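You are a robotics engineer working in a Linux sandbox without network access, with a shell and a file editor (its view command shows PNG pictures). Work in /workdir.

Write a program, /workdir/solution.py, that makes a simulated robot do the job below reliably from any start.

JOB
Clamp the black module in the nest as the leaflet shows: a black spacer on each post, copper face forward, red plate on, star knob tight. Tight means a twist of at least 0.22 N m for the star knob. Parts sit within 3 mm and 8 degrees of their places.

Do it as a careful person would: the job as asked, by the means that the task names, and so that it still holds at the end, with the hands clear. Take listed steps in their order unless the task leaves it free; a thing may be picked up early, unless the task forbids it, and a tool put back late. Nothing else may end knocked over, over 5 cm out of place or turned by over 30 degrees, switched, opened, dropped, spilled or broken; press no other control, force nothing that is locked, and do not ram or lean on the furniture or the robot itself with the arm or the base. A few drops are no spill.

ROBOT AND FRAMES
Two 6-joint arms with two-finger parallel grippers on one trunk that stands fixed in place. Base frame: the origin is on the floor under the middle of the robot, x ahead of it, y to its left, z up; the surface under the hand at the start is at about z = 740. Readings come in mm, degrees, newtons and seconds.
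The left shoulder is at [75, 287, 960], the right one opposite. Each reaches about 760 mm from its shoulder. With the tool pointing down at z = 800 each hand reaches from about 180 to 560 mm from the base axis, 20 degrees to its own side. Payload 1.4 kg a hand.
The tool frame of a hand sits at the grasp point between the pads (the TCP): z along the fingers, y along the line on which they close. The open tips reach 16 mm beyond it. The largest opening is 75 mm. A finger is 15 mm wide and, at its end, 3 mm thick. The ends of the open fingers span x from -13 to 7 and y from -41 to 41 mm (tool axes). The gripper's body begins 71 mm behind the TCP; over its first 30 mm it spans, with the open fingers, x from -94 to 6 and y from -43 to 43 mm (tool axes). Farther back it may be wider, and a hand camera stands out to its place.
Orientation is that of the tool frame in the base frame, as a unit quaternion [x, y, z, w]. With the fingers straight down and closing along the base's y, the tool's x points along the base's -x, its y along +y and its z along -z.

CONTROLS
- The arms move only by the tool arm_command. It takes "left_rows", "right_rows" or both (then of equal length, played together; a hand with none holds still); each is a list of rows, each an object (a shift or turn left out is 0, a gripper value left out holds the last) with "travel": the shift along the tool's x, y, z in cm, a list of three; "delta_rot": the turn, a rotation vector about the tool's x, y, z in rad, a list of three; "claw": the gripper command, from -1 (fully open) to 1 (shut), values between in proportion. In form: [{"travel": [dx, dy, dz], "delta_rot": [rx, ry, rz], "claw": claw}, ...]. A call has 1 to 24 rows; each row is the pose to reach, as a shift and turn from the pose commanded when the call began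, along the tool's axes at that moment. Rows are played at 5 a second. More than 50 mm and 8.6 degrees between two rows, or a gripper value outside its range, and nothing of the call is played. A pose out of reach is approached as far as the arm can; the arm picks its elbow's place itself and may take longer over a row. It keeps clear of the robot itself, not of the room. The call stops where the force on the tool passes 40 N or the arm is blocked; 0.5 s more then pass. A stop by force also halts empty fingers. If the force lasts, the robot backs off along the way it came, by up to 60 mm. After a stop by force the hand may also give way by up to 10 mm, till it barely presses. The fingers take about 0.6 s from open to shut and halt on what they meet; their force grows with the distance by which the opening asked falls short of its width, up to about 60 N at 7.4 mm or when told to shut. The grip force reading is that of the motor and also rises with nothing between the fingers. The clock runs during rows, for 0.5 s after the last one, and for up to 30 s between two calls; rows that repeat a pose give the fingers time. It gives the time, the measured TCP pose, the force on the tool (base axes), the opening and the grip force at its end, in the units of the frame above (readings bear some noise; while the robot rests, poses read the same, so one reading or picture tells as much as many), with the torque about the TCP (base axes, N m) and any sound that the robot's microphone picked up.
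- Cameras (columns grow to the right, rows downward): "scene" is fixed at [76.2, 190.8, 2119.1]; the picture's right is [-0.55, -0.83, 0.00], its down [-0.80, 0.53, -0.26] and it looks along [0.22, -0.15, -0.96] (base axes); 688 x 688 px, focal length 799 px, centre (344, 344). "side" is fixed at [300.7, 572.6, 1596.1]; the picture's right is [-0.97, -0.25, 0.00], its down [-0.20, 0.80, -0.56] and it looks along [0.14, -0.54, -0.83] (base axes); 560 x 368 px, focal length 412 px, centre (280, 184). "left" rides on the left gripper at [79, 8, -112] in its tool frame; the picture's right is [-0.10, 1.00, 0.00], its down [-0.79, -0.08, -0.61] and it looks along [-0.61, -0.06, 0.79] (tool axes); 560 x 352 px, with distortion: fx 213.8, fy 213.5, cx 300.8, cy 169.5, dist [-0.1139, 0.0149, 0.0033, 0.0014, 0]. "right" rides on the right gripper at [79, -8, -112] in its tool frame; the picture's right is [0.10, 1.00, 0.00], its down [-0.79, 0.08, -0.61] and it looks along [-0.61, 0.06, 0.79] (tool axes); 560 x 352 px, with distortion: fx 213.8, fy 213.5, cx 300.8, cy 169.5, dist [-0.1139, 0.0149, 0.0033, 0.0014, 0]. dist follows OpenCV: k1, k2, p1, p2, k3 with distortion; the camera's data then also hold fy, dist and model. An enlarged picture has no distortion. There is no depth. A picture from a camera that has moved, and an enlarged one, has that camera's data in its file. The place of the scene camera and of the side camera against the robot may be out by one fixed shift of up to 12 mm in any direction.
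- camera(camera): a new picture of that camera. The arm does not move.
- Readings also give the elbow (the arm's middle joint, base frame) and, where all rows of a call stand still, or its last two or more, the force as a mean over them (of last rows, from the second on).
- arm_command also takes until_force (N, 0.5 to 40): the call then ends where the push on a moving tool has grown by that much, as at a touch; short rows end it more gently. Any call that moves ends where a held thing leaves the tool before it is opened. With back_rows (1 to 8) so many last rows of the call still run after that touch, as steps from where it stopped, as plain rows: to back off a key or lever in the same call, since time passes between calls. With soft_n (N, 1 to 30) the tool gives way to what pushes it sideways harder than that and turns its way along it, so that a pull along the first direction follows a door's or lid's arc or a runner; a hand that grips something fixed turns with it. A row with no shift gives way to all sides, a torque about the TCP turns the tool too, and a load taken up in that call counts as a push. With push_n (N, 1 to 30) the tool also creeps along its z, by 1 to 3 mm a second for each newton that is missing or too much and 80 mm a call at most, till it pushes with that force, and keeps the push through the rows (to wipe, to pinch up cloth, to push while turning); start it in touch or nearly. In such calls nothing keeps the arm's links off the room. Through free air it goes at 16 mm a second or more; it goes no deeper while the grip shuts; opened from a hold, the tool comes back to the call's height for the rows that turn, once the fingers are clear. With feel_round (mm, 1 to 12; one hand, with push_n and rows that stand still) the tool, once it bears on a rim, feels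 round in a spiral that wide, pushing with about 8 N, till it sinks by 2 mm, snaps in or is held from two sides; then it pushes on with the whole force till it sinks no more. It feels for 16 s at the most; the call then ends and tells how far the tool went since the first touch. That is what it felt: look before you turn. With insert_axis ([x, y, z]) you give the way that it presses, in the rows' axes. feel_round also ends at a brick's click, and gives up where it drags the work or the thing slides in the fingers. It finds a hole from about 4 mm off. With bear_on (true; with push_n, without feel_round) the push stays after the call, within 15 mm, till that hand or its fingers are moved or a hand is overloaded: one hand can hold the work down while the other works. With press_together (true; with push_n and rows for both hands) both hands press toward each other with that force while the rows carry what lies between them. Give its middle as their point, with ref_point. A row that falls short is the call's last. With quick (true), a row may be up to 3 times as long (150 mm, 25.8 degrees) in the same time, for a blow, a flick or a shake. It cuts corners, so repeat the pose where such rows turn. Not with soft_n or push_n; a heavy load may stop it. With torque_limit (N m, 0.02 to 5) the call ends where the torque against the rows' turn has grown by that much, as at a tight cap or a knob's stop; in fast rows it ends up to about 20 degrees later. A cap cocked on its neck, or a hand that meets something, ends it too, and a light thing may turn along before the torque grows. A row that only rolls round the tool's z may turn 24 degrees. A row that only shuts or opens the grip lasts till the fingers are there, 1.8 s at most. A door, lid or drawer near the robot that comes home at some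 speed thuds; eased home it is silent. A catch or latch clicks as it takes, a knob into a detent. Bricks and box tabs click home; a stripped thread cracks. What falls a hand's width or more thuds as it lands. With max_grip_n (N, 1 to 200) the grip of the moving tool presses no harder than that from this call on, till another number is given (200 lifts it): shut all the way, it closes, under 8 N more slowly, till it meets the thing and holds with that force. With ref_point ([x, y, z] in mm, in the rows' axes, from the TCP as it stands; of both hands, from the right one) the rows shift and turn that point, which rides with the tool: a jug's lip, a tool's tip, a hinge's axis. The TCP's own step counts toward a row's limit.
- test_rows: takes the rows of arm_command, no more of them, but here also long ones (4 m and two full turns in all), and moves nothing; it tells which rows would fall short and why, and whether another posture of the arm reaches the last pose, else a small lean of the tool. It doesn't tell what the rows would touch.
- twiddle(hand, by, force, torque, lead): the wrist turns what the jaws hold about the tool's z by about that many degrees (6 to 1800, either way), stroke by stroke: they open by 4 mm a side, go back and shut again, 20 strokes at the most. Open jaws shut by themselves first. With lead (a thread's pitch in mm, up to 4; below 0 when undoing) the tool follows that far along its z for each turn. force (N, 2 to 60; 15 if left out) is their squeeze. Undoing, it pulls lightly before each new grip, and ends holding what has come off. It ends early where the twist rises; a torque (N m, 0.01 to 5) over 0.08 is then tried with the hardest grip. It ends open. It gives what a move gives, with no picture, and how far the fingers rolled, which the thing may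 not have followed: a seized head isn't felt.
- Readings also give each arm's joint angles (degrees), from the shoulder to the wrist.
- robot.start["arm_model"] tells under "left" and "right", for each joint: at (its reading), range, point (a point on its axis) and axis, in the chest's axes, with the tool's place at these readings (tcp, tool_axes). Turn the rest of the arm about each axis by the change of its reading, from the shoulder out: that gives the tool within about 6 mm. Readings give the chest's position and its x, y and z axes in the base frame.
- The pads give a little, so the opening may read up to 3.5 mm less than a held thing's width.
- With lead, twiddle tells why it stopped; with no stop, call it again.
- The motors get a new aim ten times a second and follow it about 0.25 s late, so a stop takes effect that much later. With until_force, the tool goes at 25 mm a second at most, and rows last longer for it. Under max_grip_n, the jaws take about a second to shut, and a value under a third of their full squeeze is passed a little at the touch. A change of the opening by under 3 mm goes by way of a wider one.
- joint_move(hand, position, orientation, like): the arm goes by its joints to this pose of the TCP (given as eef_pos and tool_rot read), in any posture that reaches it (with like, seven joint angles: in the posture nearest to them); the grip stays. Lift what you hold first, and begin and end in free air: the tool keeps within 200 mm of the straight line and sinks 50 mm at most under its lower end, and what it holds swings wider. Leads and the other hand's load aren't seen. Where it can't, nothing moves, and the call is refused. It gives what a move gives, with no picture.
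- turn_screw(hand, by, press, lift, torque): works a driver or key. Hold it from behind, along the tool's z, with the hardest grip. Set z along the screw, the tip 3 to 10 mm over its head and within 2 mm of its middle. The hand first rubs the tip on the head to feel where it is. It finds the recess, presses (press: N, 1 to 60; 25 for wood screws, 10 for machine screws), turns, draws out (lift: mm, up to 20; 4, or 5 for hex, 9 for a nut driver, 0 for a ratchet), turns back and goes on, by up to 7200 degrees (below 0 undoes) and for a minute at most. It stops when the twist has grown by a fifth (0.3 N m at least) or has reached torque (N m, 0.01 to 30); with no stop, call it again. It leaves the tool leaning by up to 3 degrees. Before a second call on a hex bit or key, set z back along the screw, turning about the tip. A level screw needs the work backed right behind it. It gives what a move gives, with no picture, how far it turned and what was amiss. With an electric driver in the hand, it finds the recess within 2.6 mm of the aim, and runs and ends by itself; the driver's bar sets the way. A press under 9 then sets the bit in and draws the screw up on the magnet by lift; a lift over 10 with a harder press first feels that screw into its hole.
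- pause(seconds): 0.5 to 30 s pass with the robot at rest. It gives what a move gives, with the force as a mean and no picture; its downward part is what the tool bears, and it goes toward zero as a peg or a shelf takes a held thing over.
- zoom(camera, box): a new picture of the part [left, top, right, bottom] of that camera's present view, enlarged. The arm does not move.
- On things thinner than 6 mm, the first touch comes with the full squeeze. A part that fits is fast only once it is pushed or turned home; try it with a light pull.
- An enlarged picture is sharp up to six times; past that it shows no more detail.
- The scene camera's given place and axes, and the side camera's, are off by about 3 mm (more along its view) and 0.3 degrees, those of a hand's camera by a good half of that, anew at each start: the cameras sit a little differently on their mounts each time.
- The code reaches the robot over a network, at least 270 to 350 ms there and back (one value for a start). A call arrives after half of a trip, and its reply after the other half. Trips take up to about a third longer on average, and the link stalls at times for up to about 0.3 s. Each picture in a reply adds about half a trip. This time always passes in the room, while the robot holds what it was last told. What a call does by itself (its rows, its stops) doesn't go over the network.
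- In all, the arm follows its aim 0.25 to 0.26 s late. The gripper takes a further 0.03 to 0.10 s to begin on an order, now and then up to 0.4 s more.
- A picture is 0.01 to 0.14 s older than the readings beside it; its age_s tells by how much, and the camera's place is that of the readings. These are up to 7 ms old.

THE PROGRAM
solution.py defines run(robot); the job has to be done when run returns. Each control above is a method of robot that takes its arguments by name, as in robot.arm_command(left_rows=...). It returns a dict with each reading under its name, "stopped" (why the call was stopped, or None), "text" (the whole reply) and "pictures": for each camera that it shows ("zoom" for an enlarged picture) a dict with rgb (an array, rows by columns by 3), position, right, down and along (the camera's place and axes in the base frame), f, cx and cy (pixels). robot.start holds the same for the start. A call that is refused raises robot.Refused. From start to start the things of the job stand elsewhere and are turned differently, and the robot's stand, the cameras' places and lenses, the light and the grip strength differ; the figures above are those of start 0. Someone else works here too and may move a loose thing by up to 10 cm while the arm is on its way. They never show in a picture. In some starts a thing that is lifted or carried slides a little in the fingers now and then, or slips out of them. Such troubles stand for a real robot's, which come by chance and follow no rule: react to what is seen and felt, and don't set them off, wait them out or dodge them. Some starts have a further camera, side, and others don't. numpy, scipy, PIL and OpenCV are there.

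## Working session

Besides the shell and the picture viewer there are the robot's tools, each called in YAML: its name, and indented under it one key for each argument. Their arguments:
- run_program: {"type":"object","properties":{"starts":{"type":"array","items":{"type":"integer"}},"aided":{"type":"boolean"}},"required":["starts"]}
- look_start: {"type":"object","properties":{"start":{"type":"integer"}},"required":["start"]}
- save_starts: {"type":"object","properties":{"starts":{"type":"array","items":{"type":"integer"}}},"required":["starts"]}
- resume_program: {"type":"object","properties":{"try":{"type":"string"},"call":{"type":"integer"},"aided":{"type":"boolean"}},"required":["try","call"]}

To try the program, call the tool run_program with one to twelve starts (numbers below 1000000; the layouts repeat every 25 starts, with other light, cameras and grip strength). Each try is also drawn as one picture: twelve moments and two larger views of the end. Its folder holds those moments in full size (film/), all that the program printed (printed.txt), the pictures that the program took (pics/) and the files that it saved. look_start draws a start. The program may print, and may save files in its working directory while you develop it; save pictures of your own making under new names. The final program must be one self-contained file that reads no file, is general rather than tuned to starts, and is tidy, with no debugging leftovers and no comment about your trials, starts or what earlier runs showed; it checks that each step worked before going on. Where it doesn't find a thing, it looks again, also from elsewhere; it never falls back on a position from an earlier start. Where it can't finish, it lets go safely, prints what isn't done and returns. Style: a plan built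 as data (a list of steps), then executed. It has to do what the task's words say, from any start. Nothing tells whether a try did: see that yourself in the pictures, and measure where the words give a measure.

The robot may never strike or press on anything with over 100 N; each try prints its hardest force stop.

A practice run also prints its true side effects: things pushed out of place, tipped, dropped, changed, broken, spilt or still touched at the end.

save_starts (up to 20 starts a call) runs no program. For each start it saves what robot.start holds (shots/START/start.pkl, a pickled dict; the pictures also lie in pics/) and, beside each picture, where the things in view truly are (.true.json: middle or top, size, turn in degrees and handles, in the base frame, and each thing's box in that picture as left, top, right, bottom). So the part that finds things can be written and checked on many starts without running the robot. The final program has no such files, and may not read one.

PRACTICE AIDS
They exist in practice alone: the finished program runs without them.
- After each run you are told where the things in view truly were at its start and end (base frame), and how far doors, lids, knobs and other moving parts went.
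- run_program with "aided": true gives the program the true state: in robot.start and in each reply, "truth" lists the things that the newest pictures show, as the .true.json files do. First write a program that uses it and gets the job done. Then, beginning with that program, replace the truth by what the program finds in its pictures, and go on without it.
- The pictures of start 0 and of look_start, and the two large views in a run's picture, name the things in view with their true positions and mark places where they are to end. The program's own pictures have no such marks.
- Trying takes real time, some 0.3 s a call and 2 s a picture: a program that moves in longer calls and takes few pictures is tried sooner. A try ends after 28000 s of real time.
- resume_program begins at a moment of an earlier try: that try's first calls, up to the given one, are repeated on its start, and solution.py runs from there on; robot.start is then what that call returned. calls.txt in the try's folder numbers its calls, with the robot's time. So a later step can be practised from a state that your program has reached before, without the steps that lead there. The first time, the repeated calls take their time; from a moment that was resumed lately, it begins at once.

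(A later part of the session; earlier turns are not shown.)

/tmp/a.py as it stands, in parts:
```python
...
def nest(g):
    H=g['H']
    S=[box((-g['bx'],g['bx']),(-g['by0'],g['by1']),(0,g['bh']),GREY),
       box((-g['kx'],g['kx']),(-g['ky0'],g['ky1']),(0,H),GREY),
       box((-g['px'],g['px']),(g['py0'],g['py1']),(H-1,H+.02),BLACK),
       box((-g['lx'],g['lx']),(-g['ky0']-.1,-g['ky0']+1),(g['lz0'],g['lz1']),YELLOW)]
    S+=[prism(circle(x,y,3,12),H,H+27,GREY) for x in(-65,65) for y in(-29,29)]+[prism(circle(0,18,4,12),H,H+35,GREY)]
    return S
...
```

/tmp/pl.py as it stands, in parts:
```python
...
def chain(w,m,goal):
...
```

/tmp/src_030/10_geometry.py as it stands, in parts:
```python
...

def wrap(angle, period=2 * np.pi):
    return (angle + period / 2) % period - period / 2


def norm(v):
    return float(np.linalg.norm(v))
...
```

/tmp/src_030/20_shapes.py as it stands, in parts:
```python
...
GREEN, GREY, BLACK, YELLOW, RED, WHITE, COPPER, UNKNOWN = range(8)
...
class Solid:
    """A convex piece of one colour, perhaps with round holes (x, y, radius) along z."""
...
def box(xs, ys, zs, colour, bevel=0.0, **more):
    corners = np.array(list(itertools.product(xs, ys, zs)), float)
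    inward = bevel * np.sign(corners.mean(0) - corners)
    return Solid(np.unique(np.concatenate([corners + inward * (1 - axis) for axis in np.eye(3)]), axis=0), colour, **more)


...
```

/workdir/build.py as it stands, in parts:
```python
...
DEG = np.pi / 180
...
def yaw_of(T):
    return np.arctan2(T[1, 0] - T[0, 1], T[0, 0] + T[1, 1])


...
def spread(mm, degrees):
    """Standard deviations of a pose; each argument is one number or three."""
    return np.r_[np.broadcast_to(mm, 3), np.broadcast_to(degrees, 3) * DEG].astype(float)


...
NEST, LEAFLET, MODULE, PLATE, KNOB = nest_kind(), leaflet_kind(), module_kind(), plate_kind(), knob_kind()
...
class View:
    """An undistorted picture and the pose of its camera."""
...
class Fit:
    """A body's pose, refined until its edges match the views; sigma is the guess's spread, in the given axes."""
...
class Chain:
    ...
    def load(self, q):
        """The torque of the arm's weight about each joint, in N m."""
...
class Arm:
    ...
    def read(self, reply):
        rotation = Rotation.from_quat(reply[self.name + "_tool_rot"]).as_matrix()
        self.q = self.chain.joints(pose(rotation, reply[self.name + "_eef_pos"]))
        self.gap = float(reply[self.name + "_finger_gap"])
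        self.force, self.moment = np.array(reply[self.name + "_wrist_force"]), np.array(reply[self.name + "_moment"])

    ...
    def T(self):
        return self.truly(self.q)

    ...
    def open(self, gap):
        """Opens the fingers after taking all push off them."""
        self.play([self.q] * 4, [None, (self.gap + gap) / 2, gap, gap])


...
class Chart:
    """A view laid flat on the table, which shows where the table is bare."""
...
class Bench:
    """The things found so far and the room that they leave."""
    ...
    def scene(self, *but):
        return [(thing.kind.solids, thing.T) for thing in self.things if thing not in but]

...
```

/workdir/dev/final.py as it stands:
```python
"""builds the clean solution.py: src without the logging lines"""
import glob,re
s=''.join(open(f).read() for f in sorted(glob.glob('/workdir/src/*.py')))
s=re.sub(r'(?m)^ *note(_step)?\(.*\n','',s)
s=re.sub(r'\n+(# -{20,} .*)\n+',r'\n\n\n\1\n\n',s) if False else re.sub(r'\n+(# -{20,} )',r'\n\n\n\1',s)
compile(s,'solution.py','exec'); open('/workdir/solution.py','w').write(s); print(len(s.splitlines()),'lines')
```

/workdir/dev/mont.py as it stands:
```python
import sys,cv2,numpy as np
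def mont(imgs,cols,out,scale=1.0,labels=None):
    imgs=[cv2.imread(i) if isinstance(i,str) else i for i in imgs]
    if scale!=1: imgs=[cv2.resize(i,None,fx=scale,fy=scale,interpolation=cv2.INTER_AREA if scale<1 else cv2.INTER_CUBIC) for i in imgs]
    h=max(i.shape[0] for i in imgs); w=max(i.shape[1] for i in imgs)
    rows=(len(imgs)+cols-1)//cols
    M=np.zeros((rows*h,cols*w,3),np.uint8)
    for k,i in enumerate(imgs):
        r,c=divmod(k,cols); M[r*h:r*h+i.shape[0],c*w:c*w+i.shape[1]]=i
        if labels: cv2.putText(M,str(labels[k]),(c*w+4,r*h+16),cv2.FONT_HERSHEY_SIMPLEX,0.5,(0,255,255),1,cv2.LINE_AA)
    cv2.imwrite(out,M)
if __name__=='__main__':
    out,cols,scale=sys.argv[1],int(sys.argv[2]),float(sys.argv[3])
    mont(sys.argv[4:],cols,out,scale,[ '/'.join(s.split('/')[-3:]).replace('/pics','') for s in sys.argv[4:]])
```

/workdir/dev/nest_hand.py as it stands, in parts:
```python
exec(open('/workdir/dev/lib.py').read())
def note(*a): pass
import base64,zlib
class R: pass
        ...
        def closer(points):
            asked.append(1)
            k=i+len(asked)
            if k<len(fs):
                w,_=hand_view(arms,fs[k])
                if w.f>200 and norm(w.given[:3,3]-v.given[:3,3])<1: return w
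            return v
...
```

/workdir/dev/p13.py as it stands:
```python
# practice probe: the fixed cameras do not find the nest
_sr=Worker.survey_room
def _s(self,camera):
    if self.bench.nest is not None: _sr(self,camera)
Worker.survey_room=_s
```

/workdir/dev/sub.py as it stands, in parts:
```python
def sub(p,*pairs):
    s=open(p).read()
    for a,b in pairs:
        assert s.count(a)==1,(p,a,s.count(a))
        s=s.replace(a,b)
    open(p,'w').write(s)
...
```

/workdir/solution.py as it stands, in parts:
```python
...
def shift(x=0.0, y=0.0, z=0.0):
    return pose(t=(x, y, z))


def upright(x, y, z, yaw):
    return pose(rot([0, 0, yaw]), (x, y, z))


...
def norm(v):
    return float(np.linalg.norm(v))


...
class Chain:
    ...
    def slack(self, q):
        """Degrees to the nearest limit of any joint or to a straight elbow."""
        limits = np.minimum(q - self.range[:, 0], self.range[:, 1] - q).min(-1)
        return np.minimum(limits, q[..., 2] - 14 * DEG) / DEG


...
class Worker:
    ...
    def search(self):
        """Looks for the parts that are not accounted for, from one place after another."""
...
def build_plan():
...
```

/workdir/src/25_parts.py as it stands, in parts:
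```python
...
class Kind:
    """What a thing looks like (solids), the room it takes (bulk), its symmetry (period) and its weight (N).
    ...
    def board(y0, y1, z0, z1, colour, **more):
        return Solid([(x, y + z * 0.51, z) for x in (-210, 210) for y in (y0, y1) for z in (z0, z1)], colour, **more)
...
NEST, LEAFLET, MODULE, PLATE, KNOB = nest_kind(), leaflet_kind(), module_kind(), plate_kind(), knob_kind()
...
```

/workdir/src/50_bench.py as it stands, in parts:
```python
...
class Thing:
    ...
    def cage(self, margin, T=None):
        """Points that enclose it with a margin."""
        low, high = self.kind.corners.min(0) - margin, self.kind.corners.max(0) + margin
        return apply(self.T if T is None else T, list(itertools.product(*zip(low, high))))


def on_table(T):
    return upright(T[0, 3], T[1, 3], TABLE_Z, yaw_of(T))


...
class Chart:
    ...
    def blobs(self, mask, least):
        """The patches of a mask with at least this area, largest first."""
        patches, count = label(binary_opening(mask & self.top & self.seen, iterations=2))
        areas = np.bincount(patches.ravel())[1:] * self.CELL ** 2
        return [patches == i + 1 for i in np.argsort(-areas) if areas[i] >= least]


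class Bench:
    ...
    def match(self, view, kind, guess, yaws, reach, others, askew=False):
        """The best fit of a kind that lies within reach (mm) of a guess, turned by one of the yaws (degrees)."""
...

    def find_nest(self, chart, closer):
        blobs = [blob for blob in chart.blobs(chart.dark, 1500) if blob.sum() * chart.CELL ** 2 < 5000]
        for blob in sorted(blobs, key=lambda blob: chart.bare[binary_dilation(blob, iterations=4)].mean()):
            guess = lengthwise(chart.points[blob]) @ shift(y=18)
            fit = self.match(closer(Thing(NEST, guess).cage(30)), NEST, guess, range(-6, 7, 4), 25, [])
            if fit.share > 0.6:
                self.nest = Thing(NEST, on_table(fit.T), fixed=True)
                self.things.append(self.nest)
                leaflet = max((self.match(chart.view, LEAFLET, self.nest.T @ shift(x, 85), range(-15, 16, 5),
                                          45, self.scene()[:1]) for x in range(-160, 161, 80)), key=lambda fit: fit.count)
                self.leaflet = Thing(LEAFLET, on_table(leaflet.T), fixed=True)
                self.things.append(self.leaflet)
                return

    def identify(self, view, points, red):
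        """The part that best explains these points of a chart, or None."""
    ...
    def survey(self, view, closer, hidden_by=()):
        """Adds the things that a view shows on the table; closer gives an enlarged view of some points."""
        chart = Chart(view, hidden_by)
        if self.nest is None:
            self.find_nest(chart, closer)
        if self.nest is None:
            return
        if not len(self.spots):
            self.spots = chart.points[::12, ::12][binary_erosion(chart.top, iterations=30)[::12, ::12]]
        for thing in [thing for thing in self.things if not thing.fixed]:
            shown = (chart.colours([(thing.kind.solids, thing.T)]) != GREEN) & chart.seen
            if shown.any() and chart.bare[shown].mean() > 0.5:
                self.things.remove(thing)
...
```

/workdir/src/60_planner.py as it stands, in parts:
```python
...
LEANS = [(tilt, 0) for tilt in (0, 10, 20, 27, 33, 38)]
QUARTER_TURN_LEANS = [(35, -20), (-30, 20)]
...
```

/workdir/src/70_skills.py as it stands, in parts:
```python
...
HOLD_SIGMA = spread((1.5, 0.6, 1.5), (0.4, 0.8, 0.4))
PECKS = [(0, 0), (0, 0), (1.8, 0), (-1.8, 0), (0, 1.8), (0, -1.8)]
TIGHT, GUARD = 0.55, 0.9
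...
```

```bash
cd /workdir; export OMP_NUM_THREADS=1; cp -r src /tmp/src_034; cat dev/sub.py; python3 - <<'E'
exec(open('dev/sub.py').read())
s=open('src/50_bench.py').read()
s=s.replace('''    def find_nest(self, chart, closer):
        blobs = [blob for blob in chart.blobs(chart.dark, 1500) if blob.sum() * chart.CELL ** 2 < 5000]
''','''    def find_nest(self, chart, closer, hidden_by):
        """Finds the nest by its dark pocket, and the leaflet behind it."""
        blobs = [blob for blob in chart.blobs(chart.dark, 1500) if blob.sum() * chart.CELL ** 2 < 5000]
''')
s=s.replace('''            fit = self.match(closer(Thing(NEST, guess).cage(30)), NEST, guess, range(-6, 7, 4), 25, [])
            if fit.share > 0.6:
''','''            view = closer(Thing(NEST, guess).cage(30))
            fit = self.match(view, NEST, guess, range(-6, 7, 4), 25, hidden_by)
            if fit.share < 0.7:
                fit = Fit([view], NEST.solids, fit.T, spread(20, 4), hidden_by, (16, 10, 6, 3, 3))
            note(round(fit.share,2), fit.count)
            if fit.share > 0.6 and fit.count > 60:
''')
s=s.replace("self.find_nest(chart, closer)","self.find_nest(chart, closer, hidden_by)")
open('src/50_bench.py','w').write(s)
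E
sed -i 's/^def note(\*a): pass/def note(*a): print("   ",*a)/' dev/nest_hand.py; python3 dev/nest_hand.py
```

```text
def sub(p,*pairs):
    s=open(p).read()
    for a,b in pairs:
        assert s.count(a)==1,(p,a,s.count(a))
        s=s.replace(a,b)
    open(p,'w').write(s)
def block(p,start,end,new):
    s=open(p).read(); assert s.count(start)==1,(start,s.count(start))
    a=s.index(start); b=s.index(end,a) if end else len(s)
    open(p,'w').write(s[:a]+new+s[b:])
    0.99 198
034_start138 009_zoom.png left [3220, 2112, 1148, 1120] 1 (array([443.2,  39.6, 740. ]), np.float64(-88.9), array([515.,  58.]), np.float64(-91.7)) 1.0
    0.97 231
034_start138 015_zoom.png left [3480, 2656, 736] 1 (array([446.3,  42.1, 740. ]), np.float64(-88.8), array([524., 262.]), np.float64(-91.4)) 0.9
034_start138 024_zoom.png right [5508, 920] 0 None 0.0
034_start138 034_zoom.png left [1380, 1348] 0 None 0.0
034_start138 037_zoom.png left [9168, 7576] 0 None 0.0
    0.26 36
034_start138 044_zoom.png right [35816, 2820, 864] 1 None 0.3
    0.73 146
034_start138 055_zoom.png right [2300, 1496, 1080] 1 (array([442.8,  26.6, 740. ]), np.float64(-88.9), array([ 519., -128.]), np.float64(-102.4)) 0.7
    0.98 228
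034_start138 060_zoom.png left [5872, 2624, 796] 1 (array([445. ,  37.7, 740. ]), np.float64(-88.6), array([524., 228.]), np.float64(-94.5)) 0.8
034_start138 068_zoom.png right [10796, 1192] 0 None 0.0
    0.99 191
034_start138 077_zoom.png left [3232, 2228, 1116, 1072] 1 (array([442.6,  39.7, 740. ]), np.float64(-88.9), array([515.,  58.]), np.float64(-91.7)) 0.9
    0.96 218
034_start138 083_zoom.png left [3472, 2708, 700] 1 (array([446.7,  41.6, 740. ]), np.float64(-88.8), array([524., 261.]), np.float64(-91.4)) 0.9
    0.26 68
034_start139 010_zoom.png left [3324, 1260, 1168, 1096] 1 None 0.3
    0.13 30
034_start139 015_zoom.png left [3704, 1468, 836] 1 None 0.3
    0.05 14
    0.11 28
034_start139 023_zoom.png right [4176, 1540] 2 None 0.5
034_start139 035_zoom.png left [10428, 1432, 1248, 964] 0 None 0.0
    0.09 12
034_start139 038_zoom.png left [2112] 1 None 0.2
    0.96 242
034_start139 046_zoom.png right [5356, 3328, 1764, 932, 908, 792, 772] 1 (array([554.5,  67.1, 740. ]), np.float64(-92.3), array([648.,  76.]), np.float64(-92.4)) 0.8
    0.95 155
034_start139 048_zoom.png right [5460, 3308, 1748, 944, 888, 792, 776] 1 (array([554.7,  67.4, 740. ]), np.float64(-92.4), array([647.,  75.]), np.float64(-92.4)) 0.7
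    0.82 223
034_start139 058_zoom.png left [3020, 1860, 828] 1 (array([541.7,  58.6, 740. ]), np.float64(-91.6), array([625., 208.]), np.float64(-89.1)) 0.9
    0.71 165
034_start139 063_zoom.png left [2276, 1880, 1428] 1 (array([536.1,  73. , 740. ]), np.float64(-89.0), array([632., 153.]), np.float64(-89.8)) 0.9
    0.17 41
034_start139 072_zoom.png right [8744, 2016, 1212] 1 None 0.3
    0.17 11
034_start139 082_zoom.png left [3364, 1268, 1176, 1036] 1 None 0.3
    0.98 190
034_start159 009_zoom.png right [2452, 776] 1 (array([488.5,  29.3, 740. ]), np.float64(-87.2), array([555.,  30.]), np.float64(-91.8)) 0.9
    0.04 9
034_start159 017_zoom.png left [3588, 780] 1 None 0.4
    0.08 17
034_start159 025_zoom.png right [4636, 1140] 1 None 0.3
034_start159 036_zoom.png right [5540, 1188] 0 None 0.0
    0.92 139
034_start159 043_zoom.png left [3340, 1548] 1 (array([500.8,  31.4, 740. ]), np.float64(-88.3), array([583.,  76.]), np.float64(-92.9)) 0.6
    1.0 38
    0.09 21
034_start159 044_zoom.png left [3248, 1600] 2 None 0.3
```

```bash
cd /workdir; python3 - <<'E'
import json,glob
for s in range(25):
    fs=glob.glob(f'/workdir/shots/{s}/pics/*scene.true.json')
    if fs:
        d=json.load(open(fs[0])); d=d if isinstance(d,list) else d.get('things',d)
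        print(s,[(x['name'],x['centre'],x['yaw']) for x in d if 'fixture' in x['name'] or x['name'] in('nest','nest base','nest block','clamp nest') ][:2], sorted({x['name'] for x in d}) if s==0 else '')
E
```

```text
0 [] ['clamp plate', 'long sleeve', 'nest spacer', 'sample module', 'star knob']
1 [] 
2 [] 
3 [] 
4 [] 
5 [] 
6 [] 
7 [] 
8 [] 
9 [] 
10 [] 
11 [] 
12 [] 
13 [] 
14 [] 
```

```bash
cd /workdir; export OMP_NUM_THREADS=1; cat > dev/nest_scene.py <<'E'
exec(open('/workdir/dev/lib.py').read())
got=[]
def note(*a): got.append(a)
for run in sorted(glob.glob('/workdir/runs/029_*')+glob.glob('/workdir/runs/03[0-3]_*')):
    fs=sorted(glob.glob(run+'/pics/*_zoom.png'))[:3]
    vs=[View(load(f)) for f in fs]
    if vs[0].T[2,3]<1500: continue
    it=iter(vs[1:]); b=Bench(); got.clear()
    b.find_nest(Chart(vs[0]),lambda p:next(it),())
    print(run[-12:],got,None if b.nest is None else (b.nest.T[:2,3].round(1),round(yaw_of(b.nest.T)/DEG,1),b.leaflet.T[:2,3].round()))
E
python3 dev/nest_scene.py
```

```text
029_start100 [(1.0, 663)] (array([555.8,  30.2]), np.float64(-90.0), array([647.,  45.]))
029_start101 [(0.97, 697)] (array([452.8,  23.6]), np.float64(-89.9), array([535.,  61.]))
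029_start103 [(0.99, 748)] (array([457.7, -65.7]), np.float64(-89.6), array([546., -24.]))
029_start105 [(0.98, 720)] (array([559.5, -84.6]), np.float64(-90.2), array([650., -76.]))
029_start106 [(0.98, 617)] (array([ 557.7, -128. ]), np.float64(-90.1), array([ 646., -110.]))
029_start107 [(1.0, 634)] (array([453.7, -66.6]), np.float64(-89.7), array([548.,  60.]))
029_start108 [(1.0, 602)] (array([500.3, -76.9]), np.float64(-89.7), array([596., -74.]))
029_start109 [(1.0, 712)] (array([507.4,  24.4]), np.float64(-89.9), array([586.,  36.]))
029_start110 [(0.93, 636)] (array([464.1,  27.9]), np.float64(-90.2), array([550.,  41.]))
029_start111 [(1.0, 699)] (array([495.1,  26. ]), np.float64(-90.2), array([587., -27.]))
029_start112 [(0.93, 682)] (array([511.9, -73.1]), np.float64(-90.0), array([597., -38.]))
029_start113 [(1.0, 631)] (array([448.9,  31.5]), np.float64(-89.9), array([528.,  41.]))
030_start106 [(0.98, 616)] (array([ 557.7, -128. ]), np.float64(-90.1), array([ 646., -110.]))
030_start113 [(1.0, 630)] (array([448.9,  31.5]), np.float64(-89.9), array([528.,  41.]))
030_start114 [(1.0, 623)] (array([551.3,  73.5]), np.float64(-90.0), array([651., 106.]))
030_start127 [(1.0, 613)] (array([455.9, -71.7]), np.float64(-90.2), array([554., -83.]))
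031_start125 [(0.96, 730)] (array([553.4,  27.1]), np.float64(-89.9), array([646.,  42.]))
031_start126 [(1.0, 694)] (array([451.9,  34.2]), np.float64(-90.1), array([535.,  71.]))
031_start128 [(0.97, 707)] (array([451.7, -65.6]), np.float64(-89.7), array([542., -22.]))
031_start129 [(1.0, 759)] (array([ 501., -129.]), np.float64(-90.0), array([ 596., -155.]))
031_start130 [(1.0, 718)] (array([555.3, -69.7]), np.float64(-90.1), array([645., -60.]))
031_start131 [(1.0, 617)] (array([ 554.7, -127.3]), np.float64(-90.1), array([ 640., -113.]))
032_start126 [(1.0, 694)] (array([451.9,  34.2]), np.float64(-90.1), array([535.,  71.]))
032_start129 [(1.0, 759)] (array([ 501., -129.]), np.float64(-90.0), array([ 596., -155.]))
032_start130 [(1.0, 718)] (array([555.3, -69.7]), np.float64(-90.1), array([645., -60.]))
032_start131 [(1.0, 617)] (array([ 554.7, -127.3]), np.float64(-90.1), array([ 640., -113.]))
032_start132 [(1.0, 695)] (array([461.6, -64.5]), np.float64(-90.0), array([553.,  66.]))
032_start133 [(0.99, 597)] (array([493.2, -85.7]), np.float64(-90.0), array([588., -85.]))
033_start134 [(1.0, 622)] (array([511.4,  33.4]), np.float64(-89.8), array([591.,  45.]))
033_start135 [(0.94, 640)] (array([464. ,  32.6]), np.float64(-89.8), array([549.,  49.]))
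033_start136 [(1.0, 703)] (array([500. ,  30.6]), np.float64(-90.1), array([593., -23.]))
033_start137 [(0.99, 687)] (array([510.4, -64.2]), np.float64(-89.8), array([596., -29.]))
```

```bash
cd /workdir; python3 - <<'E'
import json,glob,collections
for s in range(15):
    seen={}
    for f in glob.glob(f'/workdir/shots/{s}/pics/*.true.json'):
        d=json.load(open(f)); d=d if isinstance(d,list) else d.get('things',d)
        for x in d: seen[(x['name'],tuple(x.get('centre',x.get('top',()))))]=x
    c=collections.Counter(k[0] for k in seen)
    print(s,dict(c),[(x['centre'],x['size']) for k,x in seen.items() if k[0] not in('nest spacer','clamp plate','sample module','star knob','nest leaflet')])
E
```

```text
0 {'sample module': 1, 'clamp plate': 1, 'nest spacer': 4, 'star knob': 1, 'long sleeve': 2} [([498.0, -675.0, 773.0], [22.0, 22.0, 66.0]), ([563.0, -675.0, 773.0], [22.0, 22.0, 66.0])]
1 {'sample module': 1, 'clamp plate': 1, 'nest spacer': 4, 'star knob': 1, 'nest leaflet': 1} []
2 {'sample module': 1, 'clamp plate': 1, 'nest spacer': 4, 'star knob': 1, 'electronic load': 1, 'nest leaflet': 1} [([383.0, 670.0, 799.0], [190.0, 150.0, 119.0])]
3 {'sample module': 1, 'clamp plate': 1, 'nest spacer': 4, 'star knob': 1, 'nest leaflet': 1} []
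4 {'sample module': 1, 'clamp plate': 1, 'nest spacer': 4, 'star knob': 1, 'electronic load': 1, 'nest leaflet': 1} [([433.0, 620.0, 799.0], [190.0, 150.0, 119.0])]
5 {'sample module': 1, 'clamp plate': 1, 'nest spacer': 4, 'star knob': 1} []
6 {'sample module': 1, 'clamp plate': 1, 'nest spacer': 4, 'star knob': 1, 'electronic load': 1} [([483.0, 620.0, 799.0], [190.0, 150.0, 119.0])]
7 {'sample module': 1, 'clamp plate': 1, 'nest spacer': 4, 'star knob': 1, 'nest leaflet': 1} []
8 {'sample module': 1, 'clamp plate': 1, 'nest spacer': 4, 'star knob': 1, 'electronic load': 1} [([433.0, 670.0, 799.0], [190.0, 150.0, 119.0])]
9 {'sample module': 1, 'clamp plate': 1, 'nest spacer': 4, 'star knob': 1, 'long sleeve': 2, 'nest leaflet': 1} [([448.0, -675.0, 773.0], [22.0, 22.0, 66.0]), ([513.0, -675.0, 773.0], [22.0, 22.0, 66.0])]
10 {'sample module': 1, 'clamp plate': 1, 'nest spacer': 4, 'star knob': 1, 'long sleeve': 2, 'nest leaflet': 1} [([398.0, -675.0, 773.0], [22.0, 22.0, 66.0]), ([463.0, -675.0, 773.0], [22.0, 22.0, 66.0])]
11 {'sample module': 1, 'clamp plate': 1, 'nest spacer': 4, 'star knob': 1} []
12 {'sample module': 1, 'clamp plate': 1, 'nest spacer': 4, 'star knob': 1, 'nest leaflet': 1} []
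13 {'sample module': 1, 'clamp plate': 1, 'nest spacer': 4, 'star knob': 1, 'nest leaflet': 1} []
14 {'sample module': 1, 'clamp plate': 1, 'nest spacer': 4, 'star knob': 1, 'electronic load': 1} [([483.0, 820.0, 799.0], [190.0, 150.0, 119.0])]
```

View /workdir/start0/pics/000_scene.png

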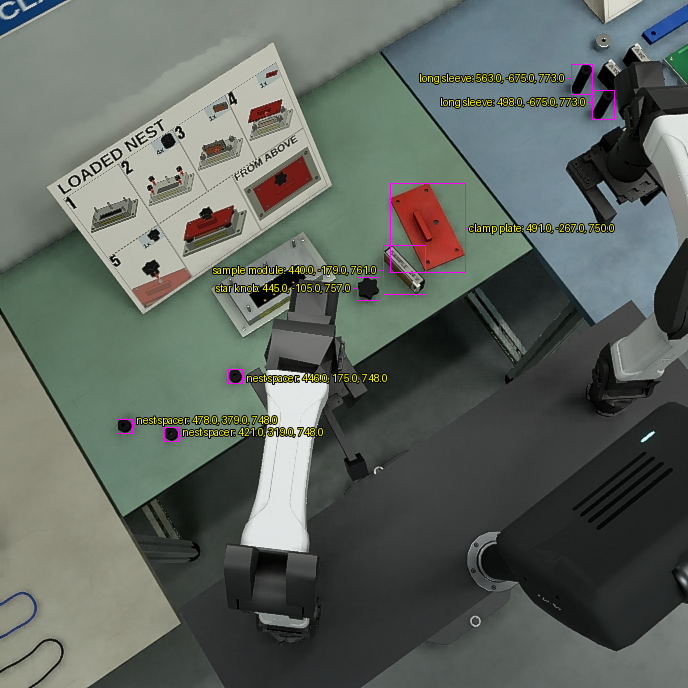

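```bash
cd /workdir; export OMP_NUM_THREADS=1; sed -i '/note(round(fit.share,2), fit.count)/d' src/50_bench.py; sed -n '/def find_nest/,/def identify/p' src/50_bench.py; python3 dev/mk.py dev/debug.py dev/p13.py
```

```text
    def find_nest(self, chart, closer, hidden_by):
        """Finds the nest by its dark pocket, and the leaflet behind it."""
        blobs = [blob for blob in chart.blobs(chart.dark, 1500) if blob.sum() * chart.CELL ** 2 < 5000]
        for blob in sorted(blobs, key=lambda blob: chart.bare[binary_dilation(blob, iterations=4)].mean()):
            guess = lengthwise(chart.points[blob]) @ shift(y=18)
            view = closer(Thing(NEST, guess).cage(30))
            fit = self.match(view, NEST, guess, range(-6, 7, 4), 25, hidden_by)
            if fit.share < 0.7:
                fit = Fit([view], NEST.solids, fit.T, spread(20, 4), hidden_by, (16, 10, 6, 3, 3))
            if fit.share > 0.6 and fit.count > 60:
                self.nest = Thing(NEST, on_table(fit.T), fixed=True)
                self.things.append(self.nest)
                leaflet = max((self.match(chart.view, LEAFLET, self.nest.T @ shift(x, 85), range(-15, 16, 5),
                                          45, self.scene()[:1]) for x in range(-160, 161, 80)), key=lambda fit: fit.count)
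                self.leaflet = Thing(LEAFLET, on_table(leaflet.T), fixed=True)
                self.things.append(self.leaflet)
                return

    def identify(self, view, points, red):
1716 lines
```

run_program:
  starts: [138,139]

```text
start 138: the program ran to its end; ended at 915 s after 401 calls; force stops 0; side effects: none; picture: runs/035_start138/film.png
truly, at the start (base frame, mm): sample module middle [330.0, -59.0, 761.0], turned -132.0 degrees; clamp plate middle [540.0, -279.0, 750.0], turned 76.0 degrees; nest spacer middle [597.0, 293.0, 748.0], turned 143.0 degrees; nest spacer middle [347.0, 213.0, 748.0], turned -140.0 degrees; nest spacer middle [356.0, 151.0, 748.0], turned 127.0 degrees; nest spacer middle [307.0, 53.0, 748.0], turned -30.0 degrees; star knob middle [430.0, -209.0, 757.0], turned -124.0 degrees; electronic load middle [383.0, 770.0, 799.0], turned -90.0 degrees; nest leaflet middle [626.0, 37.0, 873.0], turned -92.0 degrees
truly, at the end (base frame, mm): sample module middle [435.0, 28.0, 771.0], turned -90.0 degrees; clamp plate middle [452.0, 27.0, 802.0], turned -90.0 degrees; nest spacer middle [424.0, -38.0, 784.0], turned 156.0 degrees; nest spacer middle [482.0, 92.0, 784.0], turned -153.0 degrees; nest spacer middle [424.0, 92.0, 784.0], turned 113.0 degrees; nest spacer middle [482.0, -38.0, 784.0], turned -52.0 degrees; star knob middle [471.0, 27.0, 815.0], turned -134.0 degrees; long sleeve middle [398.0, -675.0, 773.0], turned -90.0 degrees; electronic load middle [383.0, 770.0, 799.0], turned -90.0 degrees; long sleeve middle [463.0, -675.0, 773.0], turned -90.0 degrees
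Trouble (put a spacer on post 4): no grip brings the spacer to its place
Trouble (put the red plate on): the right arm stopped in row 6 (right hand): the held thing left the tool; the commanded pose is now the measured one
The module is clamped and the knob is tight.

start 139: the program ran to its end; ended at 1064 s after 477 calls; force stops 0; side effects: none; picture: runs/035_start139/film.png
truly, at the start (base frame, mm): sample module middle [493.0, -83.0, 761.0], turned 121.0 degrees; clamp plate middle [469.0, -217.0, 750.0], turned 154.0 degrees; nest spacer middle [572.0, 398.0, 748.0], turned 91.0 degrees; nest spacer middle [429.0, 377.0, 748.0], turned -40.0 degrees; nest spacer middle [459.0, 124.0, 748.0], turned -87.0 degrees; nest spacer middle [445.0, 256.0, 748.0], turned 106.0 degrees; star knob middle [415.0, 9.0, 757.0], turned 24.0 degrees
truly, at the end (base frame, mm): sample module middle [535.0, 77.0, 771.0], turned -90.0 degrees; clamp plate middle [552.0, 78.0, 802.0], turned -90.0 degrees; nest spacer middle [582.0, 12.0, 784.0], turned 46.0 degrees; nest spacer middle [524.0, 142.0, 784.0], turned -70.0 degrees; nest spacer middle [582.0, 142.0, 784.0], turned -82.0 degrees; nest spacer middle [524.0, 12.0, 784.0], turned 74.0 degrees; star knob middle [571.0, 77.0, 815.0], turned -27.0 degrees; long sleeve middle [498.0, -625.0, 773.0], turned -90.0 degrees
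Trouble (find the nest and calibrate the arms): the nest is not to be seen
The module is clamped and the knob is tight.
```

```bash
cd /workdir; export OMP_NUM_THREADS=1; python3 dev/final.py; python3 - <<'E'
import ast,re,collections,builtins
s=open('solution.py').read(); t=ast.parse(s)
defs=set(); uses=collections.Counter()
for n in ast.walk(t):
    if isinstance(n,(ast.FunctionDef,ast.ClassDef)): defs.add(n.name)
    elif isinstance(n,ast.Import): defs|={a.asname or a.name for a in n.names}
    elif isinstance(n,ast.ImportFrom): defs|={a.asname or a.name for a in n.names}
    elif isinstance(n,ast.Name):
        if isinstance(n.ctx,ast.Store): defs.add(n.id)
        else: uses[n.id]+=1
    elif isinstance(n,ast.Attribute):
        if isinstance(n.ctx,ast.Store): defs.add(n.attr)
        else: uses[n.attr]+=1
    elif isinstance(n,ast.arg): defs.add(n.arg)
print('unused',sorted(d for d in defs if not uses[d]))
names={n.id for n in ast.walk(t) if isinstance(n,ast.Name) and isinstance(n.ctx,ast.Load)}
exc={n.name for n in ast.walk(t) if isinstance(n,ast.ExceptHandler)}
print('undefined',sorted(n for n in names if n not in defs|exc and not hasattr(builtins,n)))
# per function unused locals
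for f in ast.walk(t):
    if isinstance(f,ast.FunctionDef):
        st={n.id for n in ast.walk(f) if isinstance(n,ast.Name) and isinstance(n.ctx,ast.Store)}|{a.arg for a in f.args.args}
        ld={n.id for n in ast.walk(f) if isinstance(n,ast.Name) and isinstance(n.ctx,ast.Load)}
        if st-ld-{'_','self'}: print(f.name,st-ld-{'_','self'})
print([ (i+1,l) for i,l in enumerate(s.splitlines()) if re.search(r'\bnote|open\(|truth|pickle|start \d|trial|debug|sleep',l)])
print([(i+1,l) for i,l in enumerate(s.splitlines()) if '#' in l])
print(max(map(len,s.splitlines())), [i+1 for i,l in enumerate(s.splitlines()) if len(l)>125])
E
grep -n -A2 -B2 '^# ---' solution.py | head -90
```

```text
1633 lines
unused ['_', '__init__', 'run', 'wrap']
undefined []
blobs {'count'}
[(744, '    def open(self, gap):'), (1408, '        arm.open(min(arm.gap + OPENING + 1.5, 75))'), (1501, '            arm.open(60)')]
[(25, '# ---------------------------------------------------------------- poses (4 x 4, mm)'), (95, '# ---------------------------------------------------------------- shapes'), (168, '# ---------------------------------------------------------------- the things of the job'), (169, "# Each has its origin under its middle. The nest's x runs along it and its y to the back;"), (170, "# a part has the nest's axes once it is in place."), (294, '# ---------------------------------------------------------------- fitting shapes to pictures'), (486, '# ---------------------------------------------------------------- cameras and arms'), (749, '# ---------------------------------------------------------------- what stands where'), (990, '# ---------------------------------------------------------------- choosing grips and ways'), (1172, '# ----------------------------------------------------------------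 skills'), (1186, '    # ---- moving'), (1219, '    # ---- looking'), (1374, '    # ---- handling'), (1503, '    # ---- the steps of the job'), (1594, '# ---------------------------------------------------------------- the plan')]
131 [290, 1024, 1043, 1126, 1278, 1340]
23-
24-
25:# ---------------------------------------------------------------- poses (4 x 4, mm)
26-
27-def rot(vector):
--
93-
94-
95:# ---------------------------------------------------------------- shapes
96-
97-GREEN, GREY, BLACK, YELLOW, RED, WHITE, COPPER, UNKNOWN = range(8)
--
166-
167-
168:# ---------------------------------------------------------------- the things of the job
169-# Each has its origin under its middle. The nest's x runs along it and its y to the back;
170-# a part has the nest's axes once it is in place.
--
292-
293-
294:# ---------------------------------------------------------------- fitting shapes to pictures
295-
296-class View:
--
484-
485-
486:# ---------------------------------------------------------------- cameras and arms
487-
488-JOINTS, AXES = [0, 1, 3, 4, 5, 6], [2, 1, 1, 1, 0, 2]
--
747-
748-
749:# ---------------------------------------------------------------- what stands where
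750-
751-ASKEW = np.c_[np.r_[[(0, 0)], circle(0, 0, 13, 6), circle(0, 0, 28, 12)], np.zeros(19)]
--
988-
989-
990:# ---------------------------------------------------------------- choosing grips and ways
991-
992-CARRY_Z = TABLE_Z + STUD_TOP + 10
--
1170-
1171-
1172:# ---------------------------------------------------------------- skills
1173-
1174-HOLD_SIGMA = spread((1.5, 0.6, 1.5), (0.4, 0.8, 0.4))
--
1592-
1593-
1594:# ---------------------------------------------------------------- the plan
1595-
1596-Step = namedtuple("Step", "text skill arguments")
```

```bash
cd /workdir; export OMP_NUM_THREADS=1; python3 - <<'E'
exec(open('dev/sub.py').read())
sub('src/10_geometry.py',('''def wrap(angle, period=2 * np.pi):
    return (angle + period / 2) % period - period / 2


''',''))
sub('src/50_bench.py',("patches, count = label(binary_opening(mask & self.top & self.seen, iterations=2))","patches = label(binary_opening(mask & self.top & self.seen, iterations=2))[0]"))
E
python3 dev/final.py; awk 'length>120{print FILENAME":"FNR": "$0}' src/*.py | grep -v 'note('; grep -n wrap dev/*.py | head
```

```text
1629 lines
src/20_shapes.py:65:     return Solid(np.unique(np.concatenate([corners + inward * (1 - axis) for axis in np.eye(3)]), axis=0), colour, **more)
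src/25_parts.py:85:     return Kind("leaflet", [board(0, 2, 0, 100, WHITE), board(0, 2, 100, 265, UNKNOWN)], [board(0, 60, 0, 265, UNKNOWN)])
src/25_parts.py:89:     solids = [box((-45, 45), (-8.5, 10.3), (0, 41.75), BLACK, bevel=0.9), box((-41.2, 41.2), (-7, 8.2), (40, 41.9), WHITE),
src/25_parts.py:90:               box((31.65, 45.1), (-9.4, -2.5), (8, 41.85), WHITE), box((-44.7, 31.9), (-9.35, -8.3), (35.9, 41.3), WHITE),
src/25_parts.py:125:     pieces = [(np.array(points)[:, None] + grow).reshape(-1, 3) + (0, gap / 2, 0) for points in (tip + middle, middle + root)]
src/50_bench.py:117:                 near = np.flatnonzero(((flat > corners.min(0)[:, None] - 40) & (flat < corners.max(0)[:, None] + 40)).all(0))
src/50_bench.py:184:                                           45, self.scene()[:1]) for x in range(-160, 161, 80)), key=lambda fit: fit.count)
src/50_bench.py:237:             thing = self.identify(closer(np.r_[points + (margin, margin, 30), points - (margin, margin, 10)]), points, red)
src/60_planner.py:37:         self.T = np.array([[inv(kind.rests[rest]) @ self.grip(turn * DEG, tips, tilt * DEG, beyond) for tilt, beyond in leans]
src/60_planner.py:49:                   + [(1, turn, 22 if turn % 180 else 16, (0, 0, 3.5), 0) for turn in range(0, 360, 90)], LEANS + [(-20, 0)]),
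src/60_planner.py:56:                      for tips, cost in (((0, 0, 3.5), 0), ((-22, 0, 12), 25), ((22, 0, 12), 25))], LEANS + QUARTER_TURN_LEANS)}
src/60_planner.py:111:     rests = [rest for rest in kind.rests if rest is now or tilt_of(now) > 1 and (rest[2, 2] > 0.2 or abs(rest[2, 0]) > 0.5)]
src/60_planner.py:139:         onward = [RELAY_COST + min(Transfer(arm, thing, goal, there[arm], leave[arm]).cost for arm in arms) for _, there in relays]
src/70_skills.py:109:             apart = np.linalg.norm(postures[:, None] - postures[tried], axis=2).min(1) if tried else arm.chain.slack(postures)
src/70_skills.py:163:         fit = Fit([view], solids, T, spread(doubt, 0.4), others, reaches=(8, 5, 3, 2) if doubt < 2 else (14, 8, 5, 3, 2))
src/70_skills.py:172:             slides = [arm.T @ nudge([0, 0, out, 0, swing * DEG, 0]) @ arm.grip for out in (0, 6) for swing in range(-24, 25, 6)]
src/70_skills.py:174:             wide = Fit([view], solids, guess, HOLD_SIGMA * (4, 1.5, 4, 2, 12, 2), others, (16, 10, 6, 3, 3), arm.T, found)
src/70_skills.py:190:             fits = [Fit([view], kind.solids, moved @ thing.T @ upright(0, 0, 0, yaw * DEG), spread(1.5, (1, 1, 3)), others)
dev/p2.py:6:        return np.r_[T[:3,3],wrap(yaw_of(T)-yaw0)/DEG,tilt_of(T)/DEG,arm.gap],arm.force,np.array2string(arm.moment,precision=2)
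dev/p3.py:8:        return np.r_[T[:3,3],wrap(yaw_of(T)-yaw0)/DEG,tilt_of(T)/DEG,arm.gap],arm.force,np.array2string(arm.moment,precision=2),float(twist())
dev/regress.py:26:        elif t.kind in(MODULE,PLATE) and abs(wrap(yaw_of(t.T)-truth[tuple(c)]['yaw']*DEG))>.2: out.append(f'TURNED {t.kind.name}')
```

```bash
cd /workdir; export OMP_NUM_THREADS=1; echo "def wrap(angle, period=2 * np.pi): return (angle + period / 2) % period - period / 2" >> dev/lib.py; python3 - <<'E'
exec(open('dev/sub.py').read())
sub('src/20_shapes.py',('''    return Solid(np.unique(np.concatenate([corners + inward * (1 - axis) for axis in np.eye(3)]), axis=0), colour, **more)
''','''    points = np.concatenate([corners + inward * (1 - axis) for axis in np.eye(3)])
    return Solid(np.unique(points, axis=0), colour, **more)
'''))
sub('src/25_parts.py',('''    return Kind("leaflet", [board(0, 2, 0, 100, WHITE), board(0, 2, 100, 265, UNKNOWN)], [board(0, 60, 0, 265, UNKNOWN)])
''','''    solids = [board(0, 2, 0, 100, WHITE), board(0, 2, 100, 265, UNKNOWN)]
    return Kind("leaflet", solids, [board(0, 60, 0, 265, UNKNOWN)])
'''),
('''bevel=0.9), box((-41.2''','''bevel=0.9),
              box((-41.2'''),
('''(8, 41.85), WHITE), box((-44.7''','''(8, 41.85), WHITE),
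              box((-44.7'''),
('''+ (0, gap / 2, 0) for points in (tip + middle, middle + root)]''','''+ (0, gap / 2, 0)
              for points in (tip + middle, middle + root)]'''))
sub('src/50_bench.py',('''                near = np.flatnonzero(((flat > corners.min(0)[:, None] - 40) & (flat < corners.max(0)[:, None] + 40)).all(0))
''','''                low, high = corners.min(0)[:, None] - 40, corners.max(0)[:, None] + 40
                near = np.flatnonzero(((flat > low) & (flat < high)).all(0))
'''),
('''                leaflet = max((self.match(chart.view, LEAFLET, self.nest.T @ shift(x, 85), range(-15, 16, 5),
                                          45, self.scene()[:1]) for x in range(-160, 161, 80)), key=lambda fit: fit.count)
                self.leaflet = Thing(LEAFLET, on_table(leaflet.T), fixed=True)
''','''                fits = [self.match(chart.view, LEAFLET, self.nest.T @ shift(x, 85), range(-15, 16, 5), 45, self.scene())
                        for x in range(-160, 161, 80)]
                self.leaflet = Thing(LEAFLET, on_table(max(fits, key=lambda fit: fit.count).T), fixed=True)
'''),
('''            thing = self.identify(closer(np.r_[points + (margin, margin, 30), points - (margin, margin, 10)]), points, red)
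''','''            enlarged = closer(np.r_[points + (margin, margin, 30), points - (margin, margin, 10)])
            thing = self.identify(enlarged, points, red)
'''))
sub('src/60_planner.py',('''tilt * DEG, beyond) for tilt, beyond in leans]
''','''tilt * DEG, beyond)
                            for tilt, beyond in leans]
'''),
('''for turn in range(0, 360, 90)], LEANS + [(-20, 0)]),''','''for turn in range(0, 360, 90)],
                  LEANS + [(-20, 0)]),'''),
('''((22, 0, 12), 25))], LEANS + QUARTER_TURN_LEANS)}''','''((22, 0, 12), 25))],
                  LEANS + QUARTER_TURN_LEANS)}'''),
('''    rests = [rest for rest in kind.rests if rest is now or''','''    rests = [rest for rest in kind.rests
             if rest is now or'''),
('''.cost for arm in arms) for _, there in relays]''','''.cost for arm in arms)
                  for _, there in relays]'''))
sub('src/70_skills.py',('''            apart = np.linalg.norm(postures[:, None] - postures[tried], axis=2).min(1) if tried else arm.chain.slack(postures)
            tried.append(apart.argmax())
''','''            apart = np.linalg.norm(postures[:, None] - postures[tried], axis=2)
            tried.append((apart.min(1) if tried else arm.chain.slack(postures)).argmax())
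'''),
('''others, reaches=(8, 5, 3, 2) if doubt < 2''','''others, (8, 5, 3, 2) if doubt < 2'''),
('''@ arm.grip for out in (0, 6) for swing''','''@ arm.grip
                      for out in (0, 6) for swing'''),
('''            wide = Fit([view], solids, guess, HOLD_SIGMA * (4, 1.5, 4, 2, 12, 2), others, (16''','''            wide = Fit([view], solids, guess, SLID_SIGMA, others, (16'''),
('''PECKS = [''','''SLID_SIGMA = HOLD_SIGMA * (4, 1.5, 4, 2, 12, 2)
PECKS = ['''),
('''            fits = [Fit([view], kind.solids, moved @ thing.T @ upright(0, 0, 0, yaw * DEG), spread(1.5, (1, 1, 3)), others)
                    for yaw in (range(0, 60, 10) if kind is KNOB else [0])]
            fit = max(fits, key=lambda fit: fit.count * fit.share)
            off = fit.T[:3, 3] - (moved @ thing.T)[:3, 3]
''','''            place = moved @ thing.T
            fits = [Fit([view], kind.solids, place @ upright(0, 0, 0, yaw * DEG), spread(1.5, (1, 1, 3)), others)
                    for yaw in (range(0, 60, 10) if kind is KNOB else [0])]
            fit = max(fits, key=lambda fit: fit.count * fit.share)
            off = fit.T[:3, 3] - place[:3, 3]
'''))
E
python3 dev/final.py; awk 'length>120{print FNR": "$0}' solution.py; python3 dev/nest_scene.py | head -3; python3 -c "
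import solution; print(len(solution.build_plan()))"; cp solution.py /tmp/final_036.py; rm -rf __pycache__
```

```text
1644 lines
029_start100 [] (array([555.8,  30.2]), np.float64(-90.0), array([647.,  45.]))
029_start101 [] (array([452.8,  23.6]), np.float64(-89.9), array([535.,  61.]))
029_start103 [] (array([457.7, -65.7]), np.float64(-89.6), array([546., -24.]))
10
```

run_program:
  starts: [150,157]

```text
start 150: the program ran to its end; ended at 849 s after 371 calls; force stops 0; side effects: none; picture: runs/036_start150/film.png
truly, at the start (base frame, mm): sample module middle [440.0, -178.0, 761.0], turned -173.0 degrees; clamp plate middle [491.0, -267.0, 750.0], turned 170.0 degrees; nest spacer middle [478.0, 379.0, 748.0], turned 25.0 degrees; nest spacer middle [421.0, 319.0, 748.0], turned 32.0 degrees; nest spacer middle [454.0, 30.0, 748.0], turned 23.0 degrees; nest spacer middle [446.0, 175.0, 748.0], turned -136.0 degrees; star knob middle [445.0, -104.0, 757.0], turned -23.0 degrees
truly, at the end (base frame, mm): sample module middle [535.0, 28.0, 771.0], turned -90.0 degrees; clamp plate middle [554.0, 27.0, 802.0], turned -90.0 degrees; nest spacer middle [524.0, 92.0, 784.0], turned -2.0 degrees; nest spacer middle [524.0, -38.0, 784.0], turned -8.0 degrees; nest spacer middle [582.0, -38.0, 784.0], turned 16.0 degrees; nest spacer middle [582.0, 92.0, 784.0], turned -136.0 degrees; star knob middle [571.0, 27.0, 815.0], turned -96.0 degrees; long sleeve middle [498.0, -675.0, 773.0], turned -90.0 degrees
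The module is clamped and the knob is tight.

start 157: the program ran to its end; ended at 835 s after 387 calls; force stops 0; side effects: none; picture: runs/036_start157/film.png
truly, at the start (base frame, mm): sample module middle [441.0, 135.0, 761.0], turned 172.0 degrees; clamp plate middle [586.0, -265.0, 750.0], turned -155.0 degrees; nest spacer middle [302.0, -78.0, 748.0], turned 77.0 degrees; nest spacer middle [440.0, 70.0, 748.0], turned 179.0 degrees; nest spacer middle [293.0, 125.0, 748.0], turned 25.0 degrees; nest spacer middle [344.0, 19.0, 748.0], turned -120.0 degrees; star knob middle [262.0, 49.0, 757.0], turned 34.0 degrees; nest leaflet middle [641.0, 53.0, 873.0], turned -93.0 degrees
truly, at the end (base frame, mm): sample module middle [434.0, -73.0, 771.0], turned -90.0 degrees; clamp plate middle [452.0, -74.0, 802.0], turned -90.0 degrees; nest spacer middle [424.0, -8.0, 784.0], turned 64.0 degrees; nest spacer middle [424.0, -138.0, 784.0], turned 147.0 degrees; nest spacer middle [482.0, -8.0, 784.0], turned -5.0 degrees; nest spacer middle [482.0, -138.0, 784.0], turned -152.0 degrees; star knob middle [471.0, -73.0, 815.0], turned -124.0 degrees; electronic load middle [383.0, 670.0, 799.0], turned -90.0 degrees; long sleeve middle [398.0, -775.0, 773.0], turned -90.0 degrees
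The module is clamped and the knob is tight.
```

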